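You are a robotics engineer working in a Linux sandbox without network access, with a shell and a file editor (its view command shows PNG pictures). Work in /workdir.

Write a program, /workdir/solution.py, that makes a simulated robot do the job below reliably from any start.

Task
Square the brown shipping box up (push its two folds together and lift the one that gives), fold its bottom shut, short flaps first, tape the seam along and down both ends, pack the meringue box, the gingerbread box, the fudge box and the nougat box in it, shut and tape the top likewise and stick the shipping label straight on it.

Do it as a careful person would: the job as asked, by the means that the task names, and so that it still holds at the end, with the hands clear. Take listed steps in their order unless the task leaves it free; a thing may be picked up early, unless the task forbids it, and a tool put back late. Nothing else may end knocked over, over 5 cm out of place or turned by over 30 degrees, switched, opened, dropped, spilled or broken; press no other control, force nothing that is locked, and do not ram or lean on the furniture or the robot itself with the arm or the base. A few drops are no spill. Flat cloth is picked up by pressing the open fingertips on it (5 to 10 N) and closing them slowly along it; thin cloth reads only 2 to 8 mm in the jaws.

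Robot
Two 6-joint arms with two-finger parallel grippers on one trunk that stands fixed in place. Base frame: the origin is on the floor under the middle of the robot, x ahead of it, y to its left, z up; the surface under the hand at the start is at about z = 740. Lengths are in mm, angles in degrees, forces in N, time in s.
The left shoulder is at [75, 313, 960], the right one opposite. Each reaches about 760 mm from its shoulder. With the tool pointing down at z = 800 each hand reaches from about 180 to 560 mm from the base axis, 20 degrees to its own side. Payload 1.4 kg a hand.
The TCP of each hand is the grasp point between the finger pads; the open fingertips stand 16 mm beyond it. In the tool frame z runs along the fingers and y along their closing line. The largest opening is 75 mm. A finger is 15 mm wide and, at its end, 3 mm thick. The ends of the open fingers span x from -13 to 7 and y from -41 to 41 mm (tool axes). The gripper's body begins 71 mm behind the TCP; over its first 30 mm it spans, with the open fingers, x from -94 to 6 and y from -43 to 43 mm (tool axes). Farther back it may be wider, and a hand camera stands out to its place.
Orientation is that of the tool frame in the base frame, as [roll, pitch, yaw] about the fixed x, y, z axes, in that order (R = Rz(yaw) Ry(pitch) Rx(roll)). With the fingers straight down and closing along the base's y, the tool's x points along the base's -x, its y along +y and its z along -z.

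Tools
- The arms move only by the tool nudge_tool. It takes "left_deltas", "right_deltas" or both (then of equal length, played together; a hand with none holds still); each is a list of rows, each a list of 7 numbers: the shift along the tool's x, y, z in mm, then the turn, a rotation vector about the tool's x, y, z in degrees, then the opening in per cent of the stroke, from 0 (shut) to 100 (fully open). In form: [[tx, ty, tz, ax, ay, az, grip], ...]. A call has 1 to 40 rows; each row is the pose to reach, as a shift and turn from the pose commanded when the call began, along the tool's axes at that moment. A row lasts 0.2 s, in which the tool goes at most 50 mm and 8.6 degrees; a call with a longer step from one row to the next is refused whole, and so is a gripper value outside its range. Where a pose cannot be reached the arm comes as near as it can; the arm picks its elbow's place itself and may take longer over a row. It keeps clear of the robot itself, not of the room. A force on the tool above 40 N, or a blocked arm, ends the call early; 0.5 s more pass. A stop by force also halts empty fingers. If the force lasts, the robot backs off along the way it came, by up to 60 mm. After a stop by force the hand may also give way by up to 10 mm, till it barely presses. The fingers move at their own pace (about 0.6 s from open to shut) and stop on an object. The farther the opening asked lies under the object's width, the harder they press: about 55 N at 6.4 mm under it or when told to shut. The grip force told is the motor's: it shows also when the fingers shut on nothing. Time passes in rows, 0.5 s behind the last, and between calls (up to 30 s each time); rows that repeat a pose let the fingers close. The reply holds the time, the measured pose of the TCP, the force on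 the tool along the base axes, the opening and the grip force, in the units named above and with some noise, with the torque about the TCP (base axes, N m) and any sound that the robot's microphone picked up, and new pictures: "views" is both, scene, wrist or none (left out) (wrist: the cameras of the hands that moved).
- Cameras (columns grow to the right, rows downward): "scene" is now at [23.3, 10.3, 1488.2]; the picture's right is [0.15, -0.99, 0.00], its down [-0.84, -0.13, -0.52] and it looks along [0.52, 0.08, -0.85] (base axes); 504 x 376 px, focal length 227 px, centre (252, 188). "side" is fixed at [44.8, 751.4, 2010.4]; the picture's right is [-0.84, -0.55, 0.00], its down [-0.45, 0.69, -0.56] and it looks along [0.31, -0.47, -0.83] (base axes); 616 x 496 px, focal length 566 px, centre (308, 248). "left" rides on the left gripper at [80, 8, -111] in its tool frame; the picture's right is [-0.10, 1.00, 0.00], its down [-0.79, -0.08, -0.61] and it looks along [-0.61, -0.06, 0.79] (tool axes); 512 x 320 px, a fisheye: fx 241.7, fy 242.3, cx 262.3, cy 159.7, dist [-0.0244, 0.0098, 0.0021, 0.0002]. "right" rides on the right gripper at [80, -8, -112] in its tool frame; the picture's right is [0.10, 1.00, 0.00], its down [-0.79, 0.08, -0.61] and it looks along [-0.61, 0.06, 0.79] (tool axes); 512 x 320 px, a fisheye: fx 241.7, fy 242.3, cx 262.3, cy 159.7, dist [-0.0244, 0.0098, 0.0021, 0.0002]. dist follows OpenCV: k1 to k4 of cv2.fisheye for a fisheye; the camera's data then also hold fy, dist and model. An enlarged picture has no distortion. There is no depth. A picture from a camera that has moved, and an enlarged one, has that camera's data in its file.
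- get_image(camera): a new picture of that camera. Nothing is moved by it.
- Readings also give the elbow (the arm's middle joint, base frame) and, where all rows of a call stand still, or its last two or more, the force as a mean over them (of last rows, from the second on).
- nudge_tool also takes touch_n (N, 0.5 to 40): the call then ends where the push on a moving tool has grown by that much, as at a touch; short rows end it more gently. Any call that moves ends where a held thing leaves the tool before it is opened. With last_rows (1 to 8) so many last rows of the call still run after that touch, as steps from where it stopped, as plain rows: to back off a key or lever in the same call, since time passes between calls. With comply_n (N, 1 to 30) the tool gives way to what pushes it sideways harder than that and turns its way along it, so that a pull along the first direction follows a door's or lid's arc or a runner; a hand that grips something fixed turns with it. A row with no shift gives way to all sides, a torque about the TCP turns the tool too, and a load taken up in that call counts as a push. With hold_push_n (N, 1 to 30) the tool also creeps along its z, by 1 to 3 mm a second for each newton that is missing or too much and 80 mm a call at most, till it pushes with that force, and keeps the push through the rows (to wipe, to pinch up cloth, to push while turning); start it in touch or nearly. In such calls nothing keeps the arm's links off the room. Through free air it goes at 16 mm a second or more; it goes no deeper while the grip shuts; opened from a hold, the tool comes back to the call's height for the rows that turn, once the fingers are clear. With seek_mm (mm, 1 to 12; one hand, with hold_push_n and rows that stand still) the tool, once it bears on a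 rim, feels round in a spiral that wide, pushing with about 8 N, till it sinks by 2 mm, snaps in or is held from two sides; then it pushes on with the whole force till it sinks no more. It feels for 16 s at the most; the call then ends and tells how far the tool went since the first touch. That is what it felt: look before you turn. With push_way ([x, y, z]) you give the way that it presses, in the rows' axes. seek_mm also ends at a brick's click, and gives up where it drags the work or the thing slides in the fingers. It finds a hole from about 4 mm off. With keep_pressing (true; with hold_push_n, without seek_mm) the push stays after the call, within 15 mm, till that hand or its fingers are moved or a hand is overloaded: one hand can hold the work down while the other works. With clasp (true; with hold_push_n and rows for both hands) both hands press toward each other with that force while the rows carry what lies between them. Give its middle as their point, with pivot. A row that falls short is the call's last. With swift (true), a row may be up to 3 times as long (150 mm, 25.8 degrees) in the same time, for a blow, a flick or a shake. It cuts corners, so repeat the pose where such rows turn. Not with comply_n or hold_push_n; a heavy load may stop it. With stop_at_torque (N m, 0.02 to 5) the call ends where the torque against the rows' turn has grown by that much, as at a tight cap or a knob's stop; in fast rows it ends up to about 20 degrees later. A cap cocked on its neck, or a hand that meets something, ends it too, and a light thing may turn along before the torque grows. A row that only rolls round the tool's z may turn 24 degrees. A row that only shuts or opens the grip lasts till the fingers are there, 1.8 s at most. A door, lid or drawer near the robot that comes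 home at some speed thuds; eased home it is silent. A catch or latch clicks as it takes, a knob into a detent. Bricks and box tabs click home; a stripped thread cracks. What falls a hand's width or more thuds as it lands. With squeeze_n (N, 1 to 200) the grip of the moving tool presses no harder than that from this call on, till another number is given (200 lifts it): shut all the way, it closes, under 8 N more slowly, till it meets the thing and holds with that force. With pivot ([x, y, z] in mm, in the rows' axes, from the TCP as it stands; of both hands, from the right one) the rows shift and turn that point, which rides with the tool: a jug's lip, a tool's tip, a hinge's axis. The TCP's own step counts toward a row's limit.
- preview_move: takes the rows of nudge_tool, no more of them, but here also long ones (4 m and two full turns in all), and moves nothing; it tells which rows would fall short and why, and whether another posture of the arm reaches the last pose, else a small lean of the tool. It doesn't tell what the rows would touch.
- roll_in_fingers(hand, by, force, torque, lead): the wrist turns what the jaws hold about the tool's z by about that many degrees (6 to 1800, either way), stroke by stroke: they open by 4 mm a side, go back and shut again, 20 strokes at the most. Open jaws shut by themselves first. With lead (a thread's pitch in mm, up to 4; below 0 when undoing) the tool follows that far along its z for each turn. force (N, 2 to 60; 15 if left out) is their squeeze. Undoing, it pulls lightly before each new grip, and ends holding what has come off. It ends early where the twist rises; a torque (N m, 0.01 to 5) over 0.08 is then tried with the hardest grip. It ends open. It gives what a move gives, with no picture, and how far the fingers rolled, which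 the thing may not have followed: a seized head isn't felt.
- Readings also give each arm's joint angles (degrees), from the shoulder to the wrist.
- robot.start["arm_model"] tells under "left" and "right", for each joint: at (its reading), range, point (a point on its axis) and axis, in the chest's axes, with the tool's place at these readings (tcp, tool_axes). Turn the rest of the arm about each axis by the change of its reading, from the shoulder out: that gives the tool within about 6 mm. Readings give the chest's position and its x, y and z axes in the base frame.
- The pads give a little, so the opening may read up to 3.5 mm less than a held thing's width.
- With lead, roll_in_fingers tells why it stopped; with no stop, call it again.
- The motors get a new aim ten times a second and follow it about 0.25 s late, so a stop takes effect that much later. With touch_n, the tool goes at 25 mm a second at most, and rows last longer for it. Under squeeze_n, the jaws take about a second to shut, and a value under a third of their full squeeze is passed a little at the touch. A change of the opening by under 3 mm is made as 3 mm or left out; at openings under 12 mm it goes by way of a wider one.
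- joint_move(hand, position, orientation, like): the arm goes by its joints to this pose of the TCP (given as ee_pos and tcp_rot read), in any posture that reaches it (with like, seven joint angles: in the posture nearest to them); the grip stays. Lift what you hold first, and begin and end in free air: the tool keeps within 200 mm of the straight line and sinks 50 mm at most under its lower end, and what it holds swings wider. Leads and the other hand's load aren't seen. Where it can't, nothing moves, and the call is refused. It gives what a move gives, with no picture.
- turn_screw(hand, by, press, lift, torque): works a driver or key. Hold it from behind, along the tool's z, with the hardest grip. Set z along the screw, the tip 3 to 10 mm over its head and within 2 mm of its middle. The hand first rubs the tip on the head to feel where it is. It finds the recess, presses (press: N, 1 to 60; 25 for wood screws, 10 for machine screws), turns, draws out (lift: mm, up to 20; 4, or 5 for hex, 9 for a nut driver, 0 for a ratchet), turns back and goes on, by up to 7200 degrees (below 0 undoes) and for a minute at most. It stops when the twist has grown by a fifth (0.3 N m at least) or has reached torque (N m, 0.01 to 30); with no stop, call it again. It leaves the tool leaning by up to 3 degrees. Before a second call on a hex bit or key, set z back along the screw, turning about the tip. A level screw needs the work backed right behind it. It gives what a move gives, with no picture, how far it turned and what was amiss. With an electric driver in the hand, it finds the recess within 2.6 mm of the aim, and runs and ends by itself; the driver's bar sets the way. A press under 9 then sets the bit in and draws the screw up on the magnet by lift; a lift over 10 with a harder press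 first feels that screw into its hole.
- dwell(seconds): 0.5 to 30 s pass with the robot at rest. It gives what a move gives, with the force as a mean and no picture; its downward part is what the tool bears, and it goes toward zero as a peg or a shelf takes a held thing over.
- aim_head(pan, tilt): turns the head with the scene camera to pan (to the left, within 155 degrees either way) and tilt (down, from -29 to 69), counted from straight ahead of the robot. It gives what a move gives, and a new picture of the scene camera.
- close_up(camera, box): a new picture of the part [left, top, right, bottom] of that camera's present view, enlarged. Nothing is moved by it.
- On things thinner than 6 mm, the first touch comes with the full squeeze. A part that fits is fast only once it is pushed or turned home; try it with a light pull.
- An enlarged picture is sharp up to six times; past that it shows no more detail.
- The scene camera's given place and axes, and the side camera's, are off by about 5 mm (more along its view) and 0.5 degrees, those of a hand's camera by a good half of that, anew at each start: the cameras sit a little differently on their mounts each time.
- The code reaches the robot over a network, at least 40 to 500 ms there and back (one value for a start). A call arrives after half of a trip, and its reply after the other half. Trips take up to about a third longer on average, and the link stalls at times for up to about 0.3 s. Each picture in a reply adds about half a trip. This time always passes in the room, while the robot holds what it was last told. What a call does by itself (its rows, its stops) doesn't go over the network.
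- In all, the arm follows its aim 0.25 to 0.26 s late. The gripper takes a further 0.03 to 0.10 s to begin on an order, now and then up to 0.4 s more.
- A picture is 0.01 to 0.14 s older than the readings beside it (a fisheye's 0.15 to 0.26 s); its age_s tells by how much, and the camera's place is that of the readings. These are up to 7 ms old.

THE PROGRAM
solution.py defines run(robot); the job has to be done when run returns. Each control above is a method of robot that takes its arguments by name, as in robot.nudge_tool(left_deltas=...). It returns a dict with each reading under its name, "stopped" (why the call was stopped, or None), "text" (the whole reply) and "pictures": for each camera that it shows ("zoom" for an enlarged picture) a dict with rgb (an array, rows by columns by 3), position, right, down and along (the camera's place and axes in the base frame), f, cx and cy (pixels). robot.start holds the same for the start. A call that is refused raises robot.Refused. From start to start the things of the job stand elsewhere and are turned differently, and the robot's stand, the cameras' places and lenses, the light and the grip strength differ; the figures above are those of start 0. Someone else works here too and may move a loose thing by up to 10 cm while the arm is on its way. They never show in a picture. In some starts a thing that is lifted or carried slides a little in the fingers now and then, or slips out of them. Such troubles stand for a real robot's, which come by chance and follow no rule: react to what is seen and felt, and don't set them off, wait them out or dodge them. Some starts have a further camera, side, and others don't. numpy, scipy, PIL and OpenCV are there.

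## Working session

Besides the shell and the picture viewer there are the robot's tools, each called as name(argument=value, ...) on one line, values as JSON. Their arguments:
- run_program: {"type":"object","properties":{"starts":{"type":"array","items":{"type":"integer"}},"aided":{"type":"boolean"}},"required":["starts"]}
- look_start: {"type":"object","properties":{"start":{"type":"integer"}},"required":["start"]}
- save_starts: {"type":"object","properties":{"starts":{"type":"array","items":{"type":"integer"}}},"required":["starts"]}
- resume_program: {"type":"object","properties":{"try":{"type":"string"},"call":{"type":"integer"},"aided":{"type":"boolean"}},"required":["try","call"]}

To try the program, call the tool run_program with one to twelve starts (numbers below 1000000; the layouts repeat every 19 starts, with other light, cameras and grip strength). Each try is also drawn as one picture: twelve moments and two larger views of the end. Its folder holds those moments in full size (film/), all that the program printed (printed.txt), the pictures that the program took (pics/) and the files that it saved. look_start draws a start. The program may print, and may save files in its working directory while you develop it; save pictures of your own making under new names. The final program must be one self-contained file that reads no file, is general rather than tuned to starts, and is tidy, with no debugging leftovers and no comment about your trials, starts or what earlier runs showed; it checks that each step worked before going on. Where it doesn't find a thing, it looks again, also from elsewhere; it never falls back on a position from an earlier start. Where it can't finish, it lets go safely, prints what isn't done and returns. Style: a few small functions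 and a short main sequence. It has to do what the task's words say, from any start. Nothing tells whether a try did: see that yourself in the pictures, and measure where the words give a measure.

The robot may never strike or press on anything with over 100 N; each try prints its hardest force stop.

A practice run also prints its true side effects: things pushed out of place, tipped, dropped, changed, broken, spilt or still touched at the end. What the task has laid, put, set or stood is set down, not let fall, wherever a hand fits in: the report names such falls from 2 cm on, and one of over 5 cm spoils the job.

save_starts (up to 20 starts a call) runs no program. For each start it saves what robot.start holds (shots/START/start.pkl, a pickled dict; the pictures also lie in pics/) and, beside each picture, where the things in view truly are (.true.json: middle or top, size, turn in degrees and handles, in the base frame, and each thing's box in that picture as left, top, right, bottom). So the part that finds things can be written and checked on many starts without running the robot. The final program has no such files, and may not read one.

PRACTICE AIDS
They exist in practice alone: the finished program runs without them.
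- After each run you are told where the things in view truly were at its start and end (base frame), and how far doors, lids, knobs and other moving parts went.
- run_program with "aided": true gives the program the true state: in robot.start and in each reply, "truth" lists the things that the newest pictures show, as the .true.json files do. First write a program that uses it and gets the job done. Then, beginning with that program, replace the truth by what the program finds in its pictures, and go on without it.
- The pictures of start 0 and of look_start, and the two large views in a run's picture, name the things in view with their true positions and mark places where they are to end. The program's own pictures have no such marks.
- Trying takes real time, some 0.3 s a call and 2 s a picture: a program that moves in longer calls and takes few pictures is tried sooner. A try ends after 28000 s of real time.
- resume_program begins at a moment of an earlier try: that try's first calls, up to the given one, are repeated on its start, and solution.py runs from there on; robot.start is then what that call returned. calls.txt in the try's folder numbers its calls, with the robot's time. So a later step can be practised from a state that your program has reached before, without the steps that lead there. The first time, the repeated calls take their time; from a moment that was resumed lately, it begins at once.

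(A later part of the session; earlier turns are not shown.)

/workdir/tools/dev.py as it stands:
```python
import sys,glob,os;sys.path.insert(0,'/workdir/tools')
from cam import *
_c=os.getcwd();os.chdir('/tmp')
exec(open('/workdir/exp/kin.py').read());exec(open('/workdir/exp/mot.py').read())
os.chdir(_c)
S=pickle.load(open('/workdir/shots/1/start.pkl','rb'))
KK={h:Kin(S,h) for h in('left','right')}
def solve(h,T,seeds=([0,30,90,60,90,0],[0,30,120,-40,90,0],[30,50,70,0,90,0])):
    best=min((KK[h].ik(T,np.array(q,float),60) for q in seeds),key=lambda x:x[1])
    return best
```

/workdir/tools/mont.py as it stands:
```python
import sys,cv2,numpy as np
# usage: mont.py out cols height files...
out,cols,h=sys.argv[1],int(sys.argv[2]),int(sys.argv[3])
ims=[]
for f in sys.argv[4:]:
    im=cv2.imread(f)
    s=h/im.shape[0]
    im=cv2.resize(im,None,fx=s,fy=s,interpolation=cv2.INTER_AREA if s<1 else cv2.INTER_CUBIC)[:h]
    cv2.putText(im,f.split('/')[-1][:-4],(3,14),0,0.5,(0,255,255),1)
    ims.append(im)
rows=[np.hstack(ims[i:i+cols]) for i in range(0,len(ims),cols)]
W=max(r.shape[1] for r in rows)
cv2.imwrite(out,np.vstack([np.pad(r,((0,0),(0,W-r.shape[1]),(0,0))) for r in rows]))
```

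```bash
cd /workdir; cut -c1-200 runs/109*/log.txt | grep -v '^   box'; python3 tools/mont.py view/a.png 5 250 runs/109*/s/*.png
```

```text
== 9 turn_over call 549 t=1153 21:30 cpu 0
search (90, 90, 90, 90) [441.3  -5.7 871. ] 66.8 0.46 0.91 (90, 90, 90, 90):1.46
flaps (90, 90, 90, 90) [441.3  -5.8 871. ] 66.8 0.46
tape [56. 57. 56. 55. 55. 56. 57. 54. 53. 55. 54. 54. 54. 54. 56. 55. 53. 54. 51. 51. 55. 24. 22. 24.]
easiest 0 -5 0.0
confirm shipping box [0.2 0.2] 0.48 [0.2 0.1] 0.48
#564 carry 162 | bbf=90 bw=91 fbf=90 lbf=90 lw=89 rw=89 | in [444.0, -3.0, 916.0] -23.0 | tips [474.5  70.6 901.4] [409.2 -84.7 901.6] | F [ 9  6 -4] [-7 -8  2]
#566 carry 168 | bbf=90 bw=91 fbf=90 lbf=90 lw=89 rw=89 | in [444.0, -2.0, 916.0] -23.0 | tips [475.9  70.5 909.1] [409.5 -83.9 908.7] | F [ 1  6 -4] [-5 -8 -6]
#569 carry 168 | bbf=90 bw=91 fbf=90 lbf=90 lw=89 rw=89 | in [442.0, -8.0, 916.0] -17.0 | tips [436.2  79.4 909.1] [394.5 -84.3 907.6] | F [ 9  8 -4] [-8 -5  2]
#573 carry 168 | bbf=90 bw=91 fbf=90 lbf=90 lw=89 rbf=90 | in [455.0, 0.0, 916.0] 2.0 | tips [389.6  80.4 908.7] [393.6 -88.7 909.6] | F [ 3  8 -2] [-2 -7  1]
#575 down! | bbf=90 bw=91 fbf=90 lbf=90 lw=89 rbf=90 | in [455.0, -2.0, 916.0] 1.0 | tips [391.5  80.9 897.8] [387.6 -88.7 895. ] | F [0 8 5] [ 0 -7  4]
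#585 carry 96 | bbf=90 bw=91 fbf=90 lbf=90 lw=89 | in [455.0, -2.0, 916.0] 1.0 | tips [367.1  79.9 835.3] [368.2 -89.7 836.2] | F [0 8 5] [-4 -8  5]
#587 carry 118 | bbf=90 bw=91 fbf=90 lbf=90 lw=89 | in [455.0, -2.0, 916.0] 1.0 | tips [366.9  80.3 857.4] [363.7 -90.1 854.6] | F [ 4  7 -7] [ 4 -6 -6]
#589 carry 142 | bbf=90 bw=91 fbf=90 lbf=90 lw=89 rbf=90 | in [455.0, -2.0, 916.0] 1.0 | tips [360.4  80.4 882. ] [358.4 -89.7 881.4] | F [ 5  6 -6] [ 5 -6 -6]
#594 carry 179 | bbf=90 bw=91 fbf=90 lbf=90 lw=89 rbf=90 | in [461.0, -4.0, 916.0] 3.0 | tips [344.8  73.9 919.9] [344.9 -84.2 919.8] | F [ 2  0 -3] [ 1  0 -1]
#596 carry 179 | bbf=90 bw=91 fbf=90 lbf=90 lw=89 rbf=90 | in [461.0, -4.0, 916.0] 3.0 | tips [335.2  75.9 919.3] [336.1 -86.1 916.3] | F [ 6  2 -3] [ 6 -1 -3]
#598 carry 164 | bbf=90 bw=91 fbf=90 lbf=90 lw=89 rbf=90 | in [466.0, -5.0, 916.0] 4.0 | tips [347.8  75.4 905.1] [347.1 -85.1 904.5] | F [-6 -1  4] [-6  0  3]
#600 carry 139 | bbf=90 bw=91 fbf=90 lbf=90 lw=89 rbf=90 | in [514.0, 6.0, 916.0] 13.0 | tips [406.4  70.5 881. ] [406.5 -79.3 883. ] | F [-7 -2  3] [-6  2  3]
#602 carry 110 | bbf=90 bw=91 fbf=90 lbf=90 lw=89 | in [514.0, 6.0, 916.0] 13.0 | tips [406.9  71.5 848.8] [406.5 -80.7 850.7] | F [-4  0  4] [-5  1  5]
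#604 down! | bbf=90 bw=91 fbf=90 lbf=90 lw=89 | in [515.0, 7.0, 916.0] 13.0 | tips [407.2  71.4 825.8] [407.2 -80.7 826.9] | F [-4  0  6] [-4  1  6]
search (90, 90, 90, 90) [512.6   5.8 871. ] 103.2 0.43 0.9 (90, 90, 90, 90):1.43
search (90, 90, 90, 90) [512.9   6.1 871. ] 102.5 0.62 0.77 (90, 90, 90, 90):1.62
search (90, 90, 90, 90) [512.5   5.5 871. ] 102.9 0.56 0.87 (90, 90, 90, 90):1.56
flaps (90, 90, 90, 90) [512.7   5.5 871. ] 102.8 0.56
tape [53. 55. 53. 54. 57. 54. 56. 56. 56. 55. 54. 55. 56. 54. 54. 56. 55. 54. 54. 56. 54. 25. 23. 27.]
MISS turn_over the box doesn't swing round
== None withdraw call 613 t=1264 21:31 cpu 6
#614 miss! |  | in [515.0, 7.0, 916.0] 13.0 | tips [ 263.9  478.4 1002.4] [ 262.1 -488.2  999.3] | F [ 1 -2 -4] [ 1  2 -4]
GAVE UP
```

View /workdir/view/a.png

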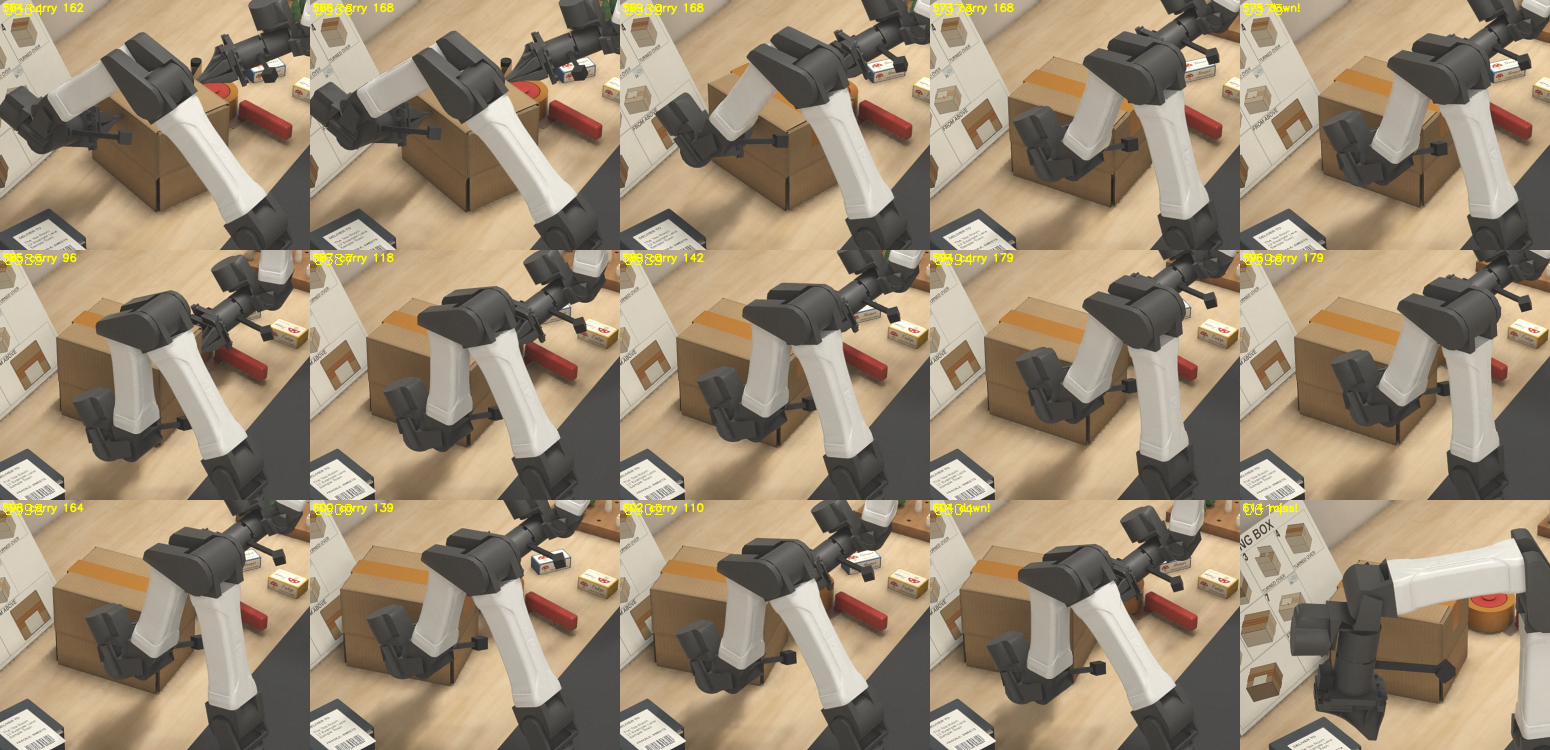

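```bash
cd /workdir; cat exp/fr.py; for r in 100 101 102 103; do echo "# $r"; cut -c1-150 runs/$r*/log.txt | head -40; done | grep -v search | head -90
```

```text
def fr(rig):
    seat,_=find_box(rig,OPEN,SHUT)
    def boxat():
        r=rig.robot.close_up(camera='scene',box=[150,100,350,280]);t=things(r)['inside'];return np.array(t['top'][:2]),t['yaw']
    p0,_=boxat();s0=seat.copy();way=1;q=p0
    for op,al,be in ((0,41,0),(0,32,15),(0,35,25),(0,22,22),(0,12,28),(0,22,12),(0,0,45),(0,-20,18)):
        seat=shift(*(q-p0))@s0
        tw=min(range(-180,180,10),key=lambda tw:rig.arms['left'].strain(frame(at(seat,(52,40,LID+25)))@hand((0,0,0),tw,90-al,0,-be))+abs(wrap(tw+40))/40)
        T=frame(at(seat,(52,40,LID)))@hand((0,0,0),tw,90-al,0,-be)@shift(y=0)
        T=shift(z=op/2*sin(be))@T
        log('try',op,al,be,round(rig.arms['left'].strain(T)))
        if rig.arms['left'].strain(T)>14: continue
        rig.grip({'left':op})
        rig.move({'left':shift(z=25)@T},100) if al!=41 else rig.travel({'left':shift(z=25)@T})
        rig.move({'left':T},40)
        S=rig.bear({'left':T},{'left':-7*Z})['left'];a=rig.pose('left')[:3,3];p=q
        d=way*seat[:3,1];way=-way
        rig.move({'left':frame(20*d)@S@T},20,{'left':-7*Z+4.5*d});rig.rest()
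        b=rig.pose('left')[:3,3];q,yaw=boxat()
        log('RESULT',op,al,be,'tip',b-a,'box',q-p,yaw)
        rig.ease({'left':[rig.pose('left'),shift(z=25)@rig.pose('left')]})
# 100
== 9 fr call 549 t=1153 20:20 cpu 0
flaps (90, 90, 90, 90) [441.3  -5.8 871. ] 66.8 0.46
try 0 25 0 0
bear {'left': array([-5.7, -3.3,  1.4])}
RESULT 0 25 0 tip [14.3 -4.4 -0.2] box [11. -6.] -23.0
try 0 36 0 0
bear {'left': array([ 0.7, -4.6,  1.4])}
RESULT 0 36 0 tip [-5.7  3.3 -0.2] box [-4.  2.] -23.0
try 0 0 0 78
UNREACH 1 left 2 [38.5 56.7 22.6 83.9 89.4  1.7]
UNREACH 2 left 9 [38.5 61.9 12.8 90.2 89.4  1.7]
UNREACH 3 left 16 [38.5 62.2 12.8 91.6 89.4  1.6]
UNREACH 20 left 8 [38.4 67.4 12.8 88.  89.6  1.4]
UNREACH 40 left 42 [38.4 67.4 12.8 95.6 89.6  1.4]
bear {'left': array([ 9.7, -8.9,  1.3])}
UNREACH 60 left 28 [38.3 67.9 12.8 90.3 89.6  1.3]
RESULT 0 0 0 tip [ 0.9  3.3 -3.4] box [0. 0.] -23.0
try 0 -20 0 162
UNREACH 80 left 33 [38.4 63.6 12.8 93.  90.   1.8]
UNREACH 100 left 80 [ 38.5  71.6  12.8 103.   90.    1.6]
UNREACH 120 left 63 [38.5 72.4 12.8 99.4 90.   1.6]
UNREACH 140 left 34 [38.5 72.5 12.8 93.4 90.   1.6]
UNREACH 160 left 124 [ 38.5  72.9  12.8 112.8  90.    1.6]
bear {'left': array([ 8.3, -8.8, -2.7])}
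UNREACH 180 left 102 [ 38.6  73.   12.8 105.8  89.9   1.7]
UNREACH 200 left 46 [38.8 72.9 12.8 96.  89.9  1.8]
UNREACH 220 left 105 [ 39.   72.9  12.8 108.9  89.8   2. ]
RESULT 0 -20 0 tip [-2.3 -3.6  2.1] box [-1. -2.] -23.0
try 0 -32 0 206
UNREACH 240 left 76 [ 39.   66.4  12.8 101.7  89.8   2.1]
UNREACH 260 left 83 [ 38.7  74.7  12.8 103.6  90.1   1.8]
UNREACH 280 left 34 [38.7 76.1 12.8 93.4 90.1  1.8]
UNREACH 300 left 125 [ 38.7  76.1  12.8 112.9  90.1   1.8]
STOP stopped in row 35 (left hand): the arm was blocked (hand on something outside); the commanded pose is now the measured one [] [(array([38.7, 76.7
MISS fr stopped in row 35 (left hand): the arm was blocked (hand on something outside); the commanded pose is now the measured one
== None withdraw call 605 t=1289 20:22 cpu 2
#606 miss! | bbf=90 bw=91 fbf=90 lbf=91 lw=89 rw=89 | in [455.0, -12.0, 916.0] -23.0 | tips [459.4 -26.  927.8] [ 260.  -490.6 1002.4] | F [ 2 -2  3] 
UNREACH 1 left 4 [39.  63.  15.5 84.2 89.9  2.6]
UNREACH 2 left 4 [39.  63.  15.5 84.2 89.9  2.6]
# 101
== 9 fr call 549 t=1153 20:24 cpu 0
flaps (90, 90, 90, 90) [441.3  -5.8 871. ] 66.8 0.46
try 0 41 0 0
bear {'left': array([-1.8, -3.6,  1.4])}
RESULT 0 41 0 tip [-14.    5.8   2.6] box [-11.   5.] -23.0
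try 0 32 15 0
bear {'left': array([-1.9, -1.3,  0.9])}
RESULT 0 32 15 tip [21.7 -9.5  0.2] box [ 19. -12.] -23.0
try 0 30 25 0
bear {'left': array([-0.8, -0.8,  0.8])}
RESULT 0 30 25 tip [-14.3   6.3   3.2] box [-12.   5.] -23.0
try 0 22 22 0
bear {'left': array([0.2, 2.1, 0.5])}
RESULT 0 22 22 tip [18.7 -9.2  0.3] box [17. -9.] -23.0
try 0 12 28 0
bear {'left': array([-1.3, -0.7,  1.1])}
RESULT 0 12 28 tip [-19.9   8.3   4.6] box [-17.   8.] -23.0
try 0 0 24 0
bear {'left': array([-0.1,  1.4, -1.2])}
RESULT 0 0 24 tip [20.4 -9.4 -0.1] box [19. -9.] -23.0
try 0 22 12 0
bear {'left': array([-0.6,  2.8,  1.8])}
RESULT 0 22 12 tip [-15.1   4.3   3.1] box [-11.   5.] -23.0
try 20 28 15 0
bear {'left': array([-3.4,  0.3,  1.1])}
RESULT 20 28 15 tip [21.3 -8.6  0. ] box [ 18. -10.] -23.0
try 0 -20 18 0
bear {'left': array([-1.9, -0.4,  1.5])}
RESULT 0 -20 18 tip [-12.8   4.8   2.6] box [-10.   4.] -23.0
# 102
== 9 cl call 549 t=1153 20:31 cpu 0
flaps (90, 90, 90, 90) [441.3  -5.8 871. ] 66.8 0.46
free box [443.2  -4.1 871. ] tilt -0 -23.0 L [-0.9 91.5 -0. ] R [ -2.2 -96.8   0.3] z 871.0 871.0 [array([-4., -1., -1.]), array([-5., -2., -0.])]
zero box [443.2  -4.1 871. ] tilt -0 -23.0 L [-2.3 81.  -0.7] R [ -2.4 -87.6   2.6] z 870.0 874.0 [array([13.,  3., -3.]), array([-5., -3.,  3.])]
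mid box [442.9  -3.9 872. ] tilt 0 -23.0 L [-2.4 78.1 -1.9] R [ -1.6 -86.1   1.6] z 870.0 874.0 [array([10.,  8., -2.]), array([ -7., -10.,   2.])]
up box [443.7  -4.3 871. ] tilt -1 -23.0 L [-2.6 78.2 30.6] R [ -1.3 -85.9  29.9] z 902.0 901.0 [array([ 1.,  5., -5.]), array([-3., -7., -7.])]
rest box [443.7  -4.3 871. ] tilt -1 -23.0 L [-2.4 78.2 31.8] R [ -2.3 -85.8  29.7] z 903.0 901.0 [array([ 3.,  5., -4.]), array([-4., -7., -5.])]
back box [442.9  -4.9 871. ] tilt 0 -23.0 L [-30.9  79.2  29.5] R [-33.9 -86.7  28.6] z 901.0 900.0 [array([13.,  4., -2.]), array([ 5., -6., -3.])]
down box [443.6  -1.8 871. ] tilt 1 -25.0 L [-0.4 78.  12.6] R [ -4.8 -86.3   3.2] z 884.0 874.0 [array([2., 7., 3.]), array([-2., -4.,  4.])]
off box [444.6  -1.8 871. ] tilt 1 -25.0 L [-28.3  77.8 -21.3] R [-22.9 -86.5 -19.2] z 850.0 852.0 [array([12.,  7., -2.]), array([-6., -8.,  2.])]
z15 box [445.4  -2.2 871. ] tilt -1 -25.0 L [-29.9  77.7  -5.3] R [-24.5 -86.6  -5.2] z 865.0 866.0 [array([ 3.,  6., -4.]), array([-3., -6., -6.])]
z30 box [445.4  -2.2 871. ] tilt -1 -25.0 L [-29.5  77.8  10.9] R [-24.9 -87.1   8.5] z 882.0 879.0 [array([ 2.,  5., -5.]), array([-3., -6., -6.])]
z45 box [444.5  -1.8 871. ] tilt 1 -24.0 L [-27.8  78.2  24.3] R [-26.  -86.9  24.1] z 896.0 895.0 [array([ 1.,  5., -4.]), array([-4., -6., -6.])]
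z60 box [444.3  -2.1 871. ] tilt -0 -24.0 L [-26.3  78.1  39.3] R [-26.4 -86.3  36.2] z 910.0 907.0 [array([ 2.,  6., -5.]), array([-2., -6., -6.])]
z75 box [439.9  -7.9 871. ] tilt 0 -23.0 L [-30.9  66.6  60.8] R [-26.2 -71.5  62.5] z 932.0 934.0 [array([-0.,  0., -4.]), array([ 0., -1., -4.])]
z90 box [439.9  -7.9 871. ] tilt 0 -23.0 L [-31.   66.6  76.2] R [-23.1 -68.9  80.6] z 947.0 952.0 [array([ 0.,  0., -4.]), array([-0.,  0., -6.])]
rest box [439.9  -7.9 871. ] tilt 0 -23.0 L [-31.   66.6  76.2] R [-23.6 -69.2  79.7] z 947.0 951.0 [array([ 1.,  1., -4.]), array([ 1., -1., -6.])]
# 103
== 9 fr call 549 t=1153 20:34 cpu 0
```

```bash
cd /workdir && cat src/f_clasp.py && cat mk.sh && cat exp/dev.py && wc -l src/*
```

```text
# ---------------------------------------------------------------- turning the box over

def clasping(seat, along, height, gap=0):
    """The hands with their pads on the long walls, so far along the seam from the middle and so high over the table."""
    T = shift(z=TABLE + height - seat[2, 3]) @ seat @ turn(Z, -90) @ shift(along)
    return {side: T @ turn(X, -90 * way) @ hand((0, 0, SHORT + CARD + 1 + gap), 23 * way, 61, lean=10 * way)
            for side, way in WAYS.items()}


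def carry(rig, seat, along, height):
    """Take the box along between the tips, which are kept in line."""
    rig.reach(clasping(seat, along, height), {side: -6 * way * seat[:3, 0] for side, way in WAYS.items()}, most=4, within=5)
    dev(rig, "carry %d" % height)


def clasp(rig, seat, along, height):
    rig.move(clasping(seat, along, height, 14), 100)
    rig.move(clasping(seat, along, height, 7), 60)
    rig.settle(*HANDS)
    carry(rig, seat, along, height)


def unclasp(rig, seat, along, height):
    rig.move(clasping(seat, along, height - 5), 30)
    dev(rig, "down!")
    rig.ease(clasping(seat, along, height - 2))
    rig.move(clasping(seat, along, height, 14), 80)


def upend(rig, seat):
    """Clasp the box low and off its middle, and lift it, so that it swings round; land it over its lowest edge."""
    clasp(rig, seat, -22, 96)
    for along, height in ((-25, 118), (-32, 142), (-42, 179), (-58, 179), (-43, 164), (17, 139), (17, 110)):
        carry(rig, seat, along, height)
    unclasp(rig, seat, 17, 91)
    rig.move(clasping(seat, 17, 160, 35), 100)


def turn_over(rig):
    """Carry the box to where the hands have room, and turn it end over end onto its taped bottom."""
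    def bottom_up():
        return tape_gaps(rig, find_box(rig, OPEN, SHUT)[0]) < 12

    if bottom_up():
        seat, spot = rig.places[BOX], station(rig, *TURNING, BRIM)
        rig.grip(dict.fromkeys(HANDS, 0))
        rig.travel(clasping(seat, 0, 215, 35))
        confirm(rig, BOX)
        clasp(rig, seat, 0, 162)
        for part in (0, 0.5, 1):
            carry(rig, between(seat, spot, part), 0, 168)
        unclasp(rig, spot, 0, 162)
        upend(rig, rig.remember(BOX, spot, rig.shapes[BOX], [box_room()]))
        rig.park()
        check(not bottom_up(), "the box doesn't swing round")
    find_box(rig, SHUT, OPEN)
#!/bin/bash
# [MIN=minutes] mk.sh ['python lines'] : dev build
cd /workdir; cat src/[a-y]_*.py exp/dev.py > solution.py; echo "DEADLINE=$(( $(date +%s) + 60*${MIN:-600} ))" >> solution.py; echo "$1" >> solution.py; python3 -m py_compile solution.py

# ---- dev helpers
import pickle,os,time as _time
np.set_printoptions(precision=1,suppress=True,linewidth=200)
LOG=open('log.txt','w');ALL=set();CUR=[''];NOPIC=[False]
def log(*a): print(*a,file=LOG,flush=True)
def things(r): return {t['name'].replace('brown shipping box','').strip():t for t in r.get('truth',[])}
class Counted:
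    def __init__(s,robot,n=0): s._r,s.n,s.start,s.Refused=robot,n,robot.start,robot.Refused
    def __getattr__(s,k):
        f=getattr(s._r,k)
        def g(**a):
            s.n+=1;r=f(**a)
            for l in r['text'].splitlines():
                if 'heard' in l and 'rip' not in l: log('  #%d'%s.n,l)
            return r
        return g
def dev(g,tag,P=None,rad=240):
    if NOPIC[0] or not('!' in tag or CUR[0] in ALL): return
    if BOX not in g.places: return
    if P is None: P=g.places[BOX][:3,3]*(1,1,0)+(0,0,850)
    if isinstance(P,str): r={};im=g.look(g.pose(P)[:3,3],45 if rad==240 else rad,P)['rgb'][:,:,::-1].copy()
    else:
        p=g.side or g.camera;P=np.array(P,float);size=np.array(p['rgb'].shape[1::-1])
        half=np.minimum(size/size[1]*rad*scale(p,P),size/2).astype(int);m=np.clip(project(p,P),half,size-half).astype(int)
        r=g.robot.close_up(camera='side' if g.side else 'scene',box=np.r_[m-half,m+half].tolist());im=r['pictures']['zoom']['rgb'][:,:,::-1].copy()
    os.makedirs('s',exist_ok=True)
    cv2.putText(im,'%d %s'%(g.robot.n,tag),(4,22),0,.7,(0,255,255),2);cv2.imwrite('s/%04d.png'%g.robot.n,im)
    t=things(r)
    if g.arms['right'].thing==GUN:
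        log('   gun',(g.pose('right')@inv(g.arms['right'].grasp))[:3,3],at(g.pose('right'),g.arms['right'].point),'box',g.places[BOX][:3,3],[{a:b for a,b in v.items() if a in('centre','top','handles','yaw','tilt')} for k,v in t.items() if 'gun' in k])
    if CUR[0]=='turn_over': log('   box',[(k,{a:b for a,b in v.items() if a in('centre','top','yaw','tilt')}) for k,v in t.items() if k in('','inside')],'mid',(g.pose('left')+g.pose('right'))[:3,3]/2)
    log('#%d'%g.robot.n,tag,'|',' '.join(f"{''.join(w[0] for w in k.split())}={v['now']:.0f}" for k,v in sorted(t.items()) if 'now' in v and abs(v['now'])>1.6),'| in',t.get('inside',{}).get('top'),t.get('inside',{}).get('yaw'),'| tips',g.pose('left')[:3,3],g.pose('right')[:3,3],'| F',np.round(g.last['left_force']).astype(int),np.round(g.last['right_force']).astype(int))
def save(g,name):
    os.makedirs('ck',exist_ok=True)
    pickle.dump(({n:(dict((k,tuple(s)) for k,s in v.items()) if n=='shapes' else v) for n,v in vars(g).items() if n not in('robot','arms')},{h:vars(a) for h,a in g.arms.items()},g.robot.n),open(f'ck/{name}.pkl','wb'))
def load(robot,path):
    G,A,n=pickle.load(open(path,'rb'))
    g=Rig.__new__(Rig);vars(g).update(G);g.robot=Counted(robot,n);g.arms={};g.shapes={k:Shape(*s) for k,s in g.shapes.items()}
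    for h in A: g.arms[h]=Arm.__new__(Arm);vars(g.arms[h]).update(A[h])
    return g
UN=[0]
def unreach(*a):
    UN[0]+=1
    if UN[0]<4 or UN[0]%20==0: log('UNREACH',UN[0],*a)
_attempt,_Rig,_steps=attempt,Rig.__init__,list(STEPS)
def attempt(g,step,*a):
    i=next((i for i,s in enumerate(_steps) if s[1:]==(step,*a) and i>getattr(g,'done',-1)),None);CUR[0]=step.__name__;UN[0]=0
    if i is not None: save(g,'%02d'%i)
    log('==',i,step.__name__,'call',g.robot.n,'t=%.0f'%g.last['time'],_time.strftime('%H:%M'),'cpu %.0f'%_time.process_time())
    if i is not None and _time.time()>DEADLINE: log('DEADLINE');raise SystemExit
    r=_attempt(g,step,*a)
    if r: log('GAVE UP')
    if i is not None: g.done=i
    if i==len(_steps)-1 and not r: log('ALL DONE t=%.0f'%g.last['time'],_time.strftime('%H:%M'))
    return r
NO=int(os.getcwd().split('start')[-1].split('_')[0]) if 'start' in os.getcwd() else -1
_calibrate=calibrate
def calibrate(g,side):
    f='/workdir/cache/%d_%s.npy'%(NO,side)
    if os.path.exists(f): g.arms[side].error=np.load(f);return
    _calibrate(g,side);np.save(f,g.arms[side].error)
for _i in (1,2): _steps[_i]=(_steps[_i][0],calibrate,_steps[_i][2])
_withdraw=Rig.withdraw
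def withdraw(g): dev(g,'miss!');_withdraw(g)
Rig.withdraw=withdraw
_run=run
def run(robot):
    global STEPS
    if RESUME and robot.start['time']>1:
        R=RESUME[NO] if isinstance(RESUME,dict) else RESUME
        g=load(robot,'/workdir/runs/%s/ck/%02d.pkl'%R);STEPS=_steps[R[1]:LAST+1];Rig.__init__=lambda s,r:vars(s).update(vars(g))
    else:
        STEPS=_steps[:LAST+1];robot=Counted(robot)
        if NO in EXP: STEPS=_steps[:EXP[NO][0]]+[('exp',*EXP[NO][1:])]
        def init(s,r): _Rig(s,r);s.side=r.start['pictures'].get('side')
        Rig.__init__=init
    _run(robot)
RESUME,LAST,EXP=None,99,{}
def tries(n):
    global TRIES
    TRIES=n
   94 src/a_geom.py
  118 src/b_vision.py
  566 src/c_robot.py
  125 src/d_a_things.py
  154 src/d_b_box.py
  201 src/e_square.py
   57 src/f_clasp.py
  181 src/g_flaps.py
  100 src/h_gun.py
  158 src/i_tape.py
   93 src/j_pack.py
  100 src/k_label.py
   57 src/m_main.py
 2004 total
```

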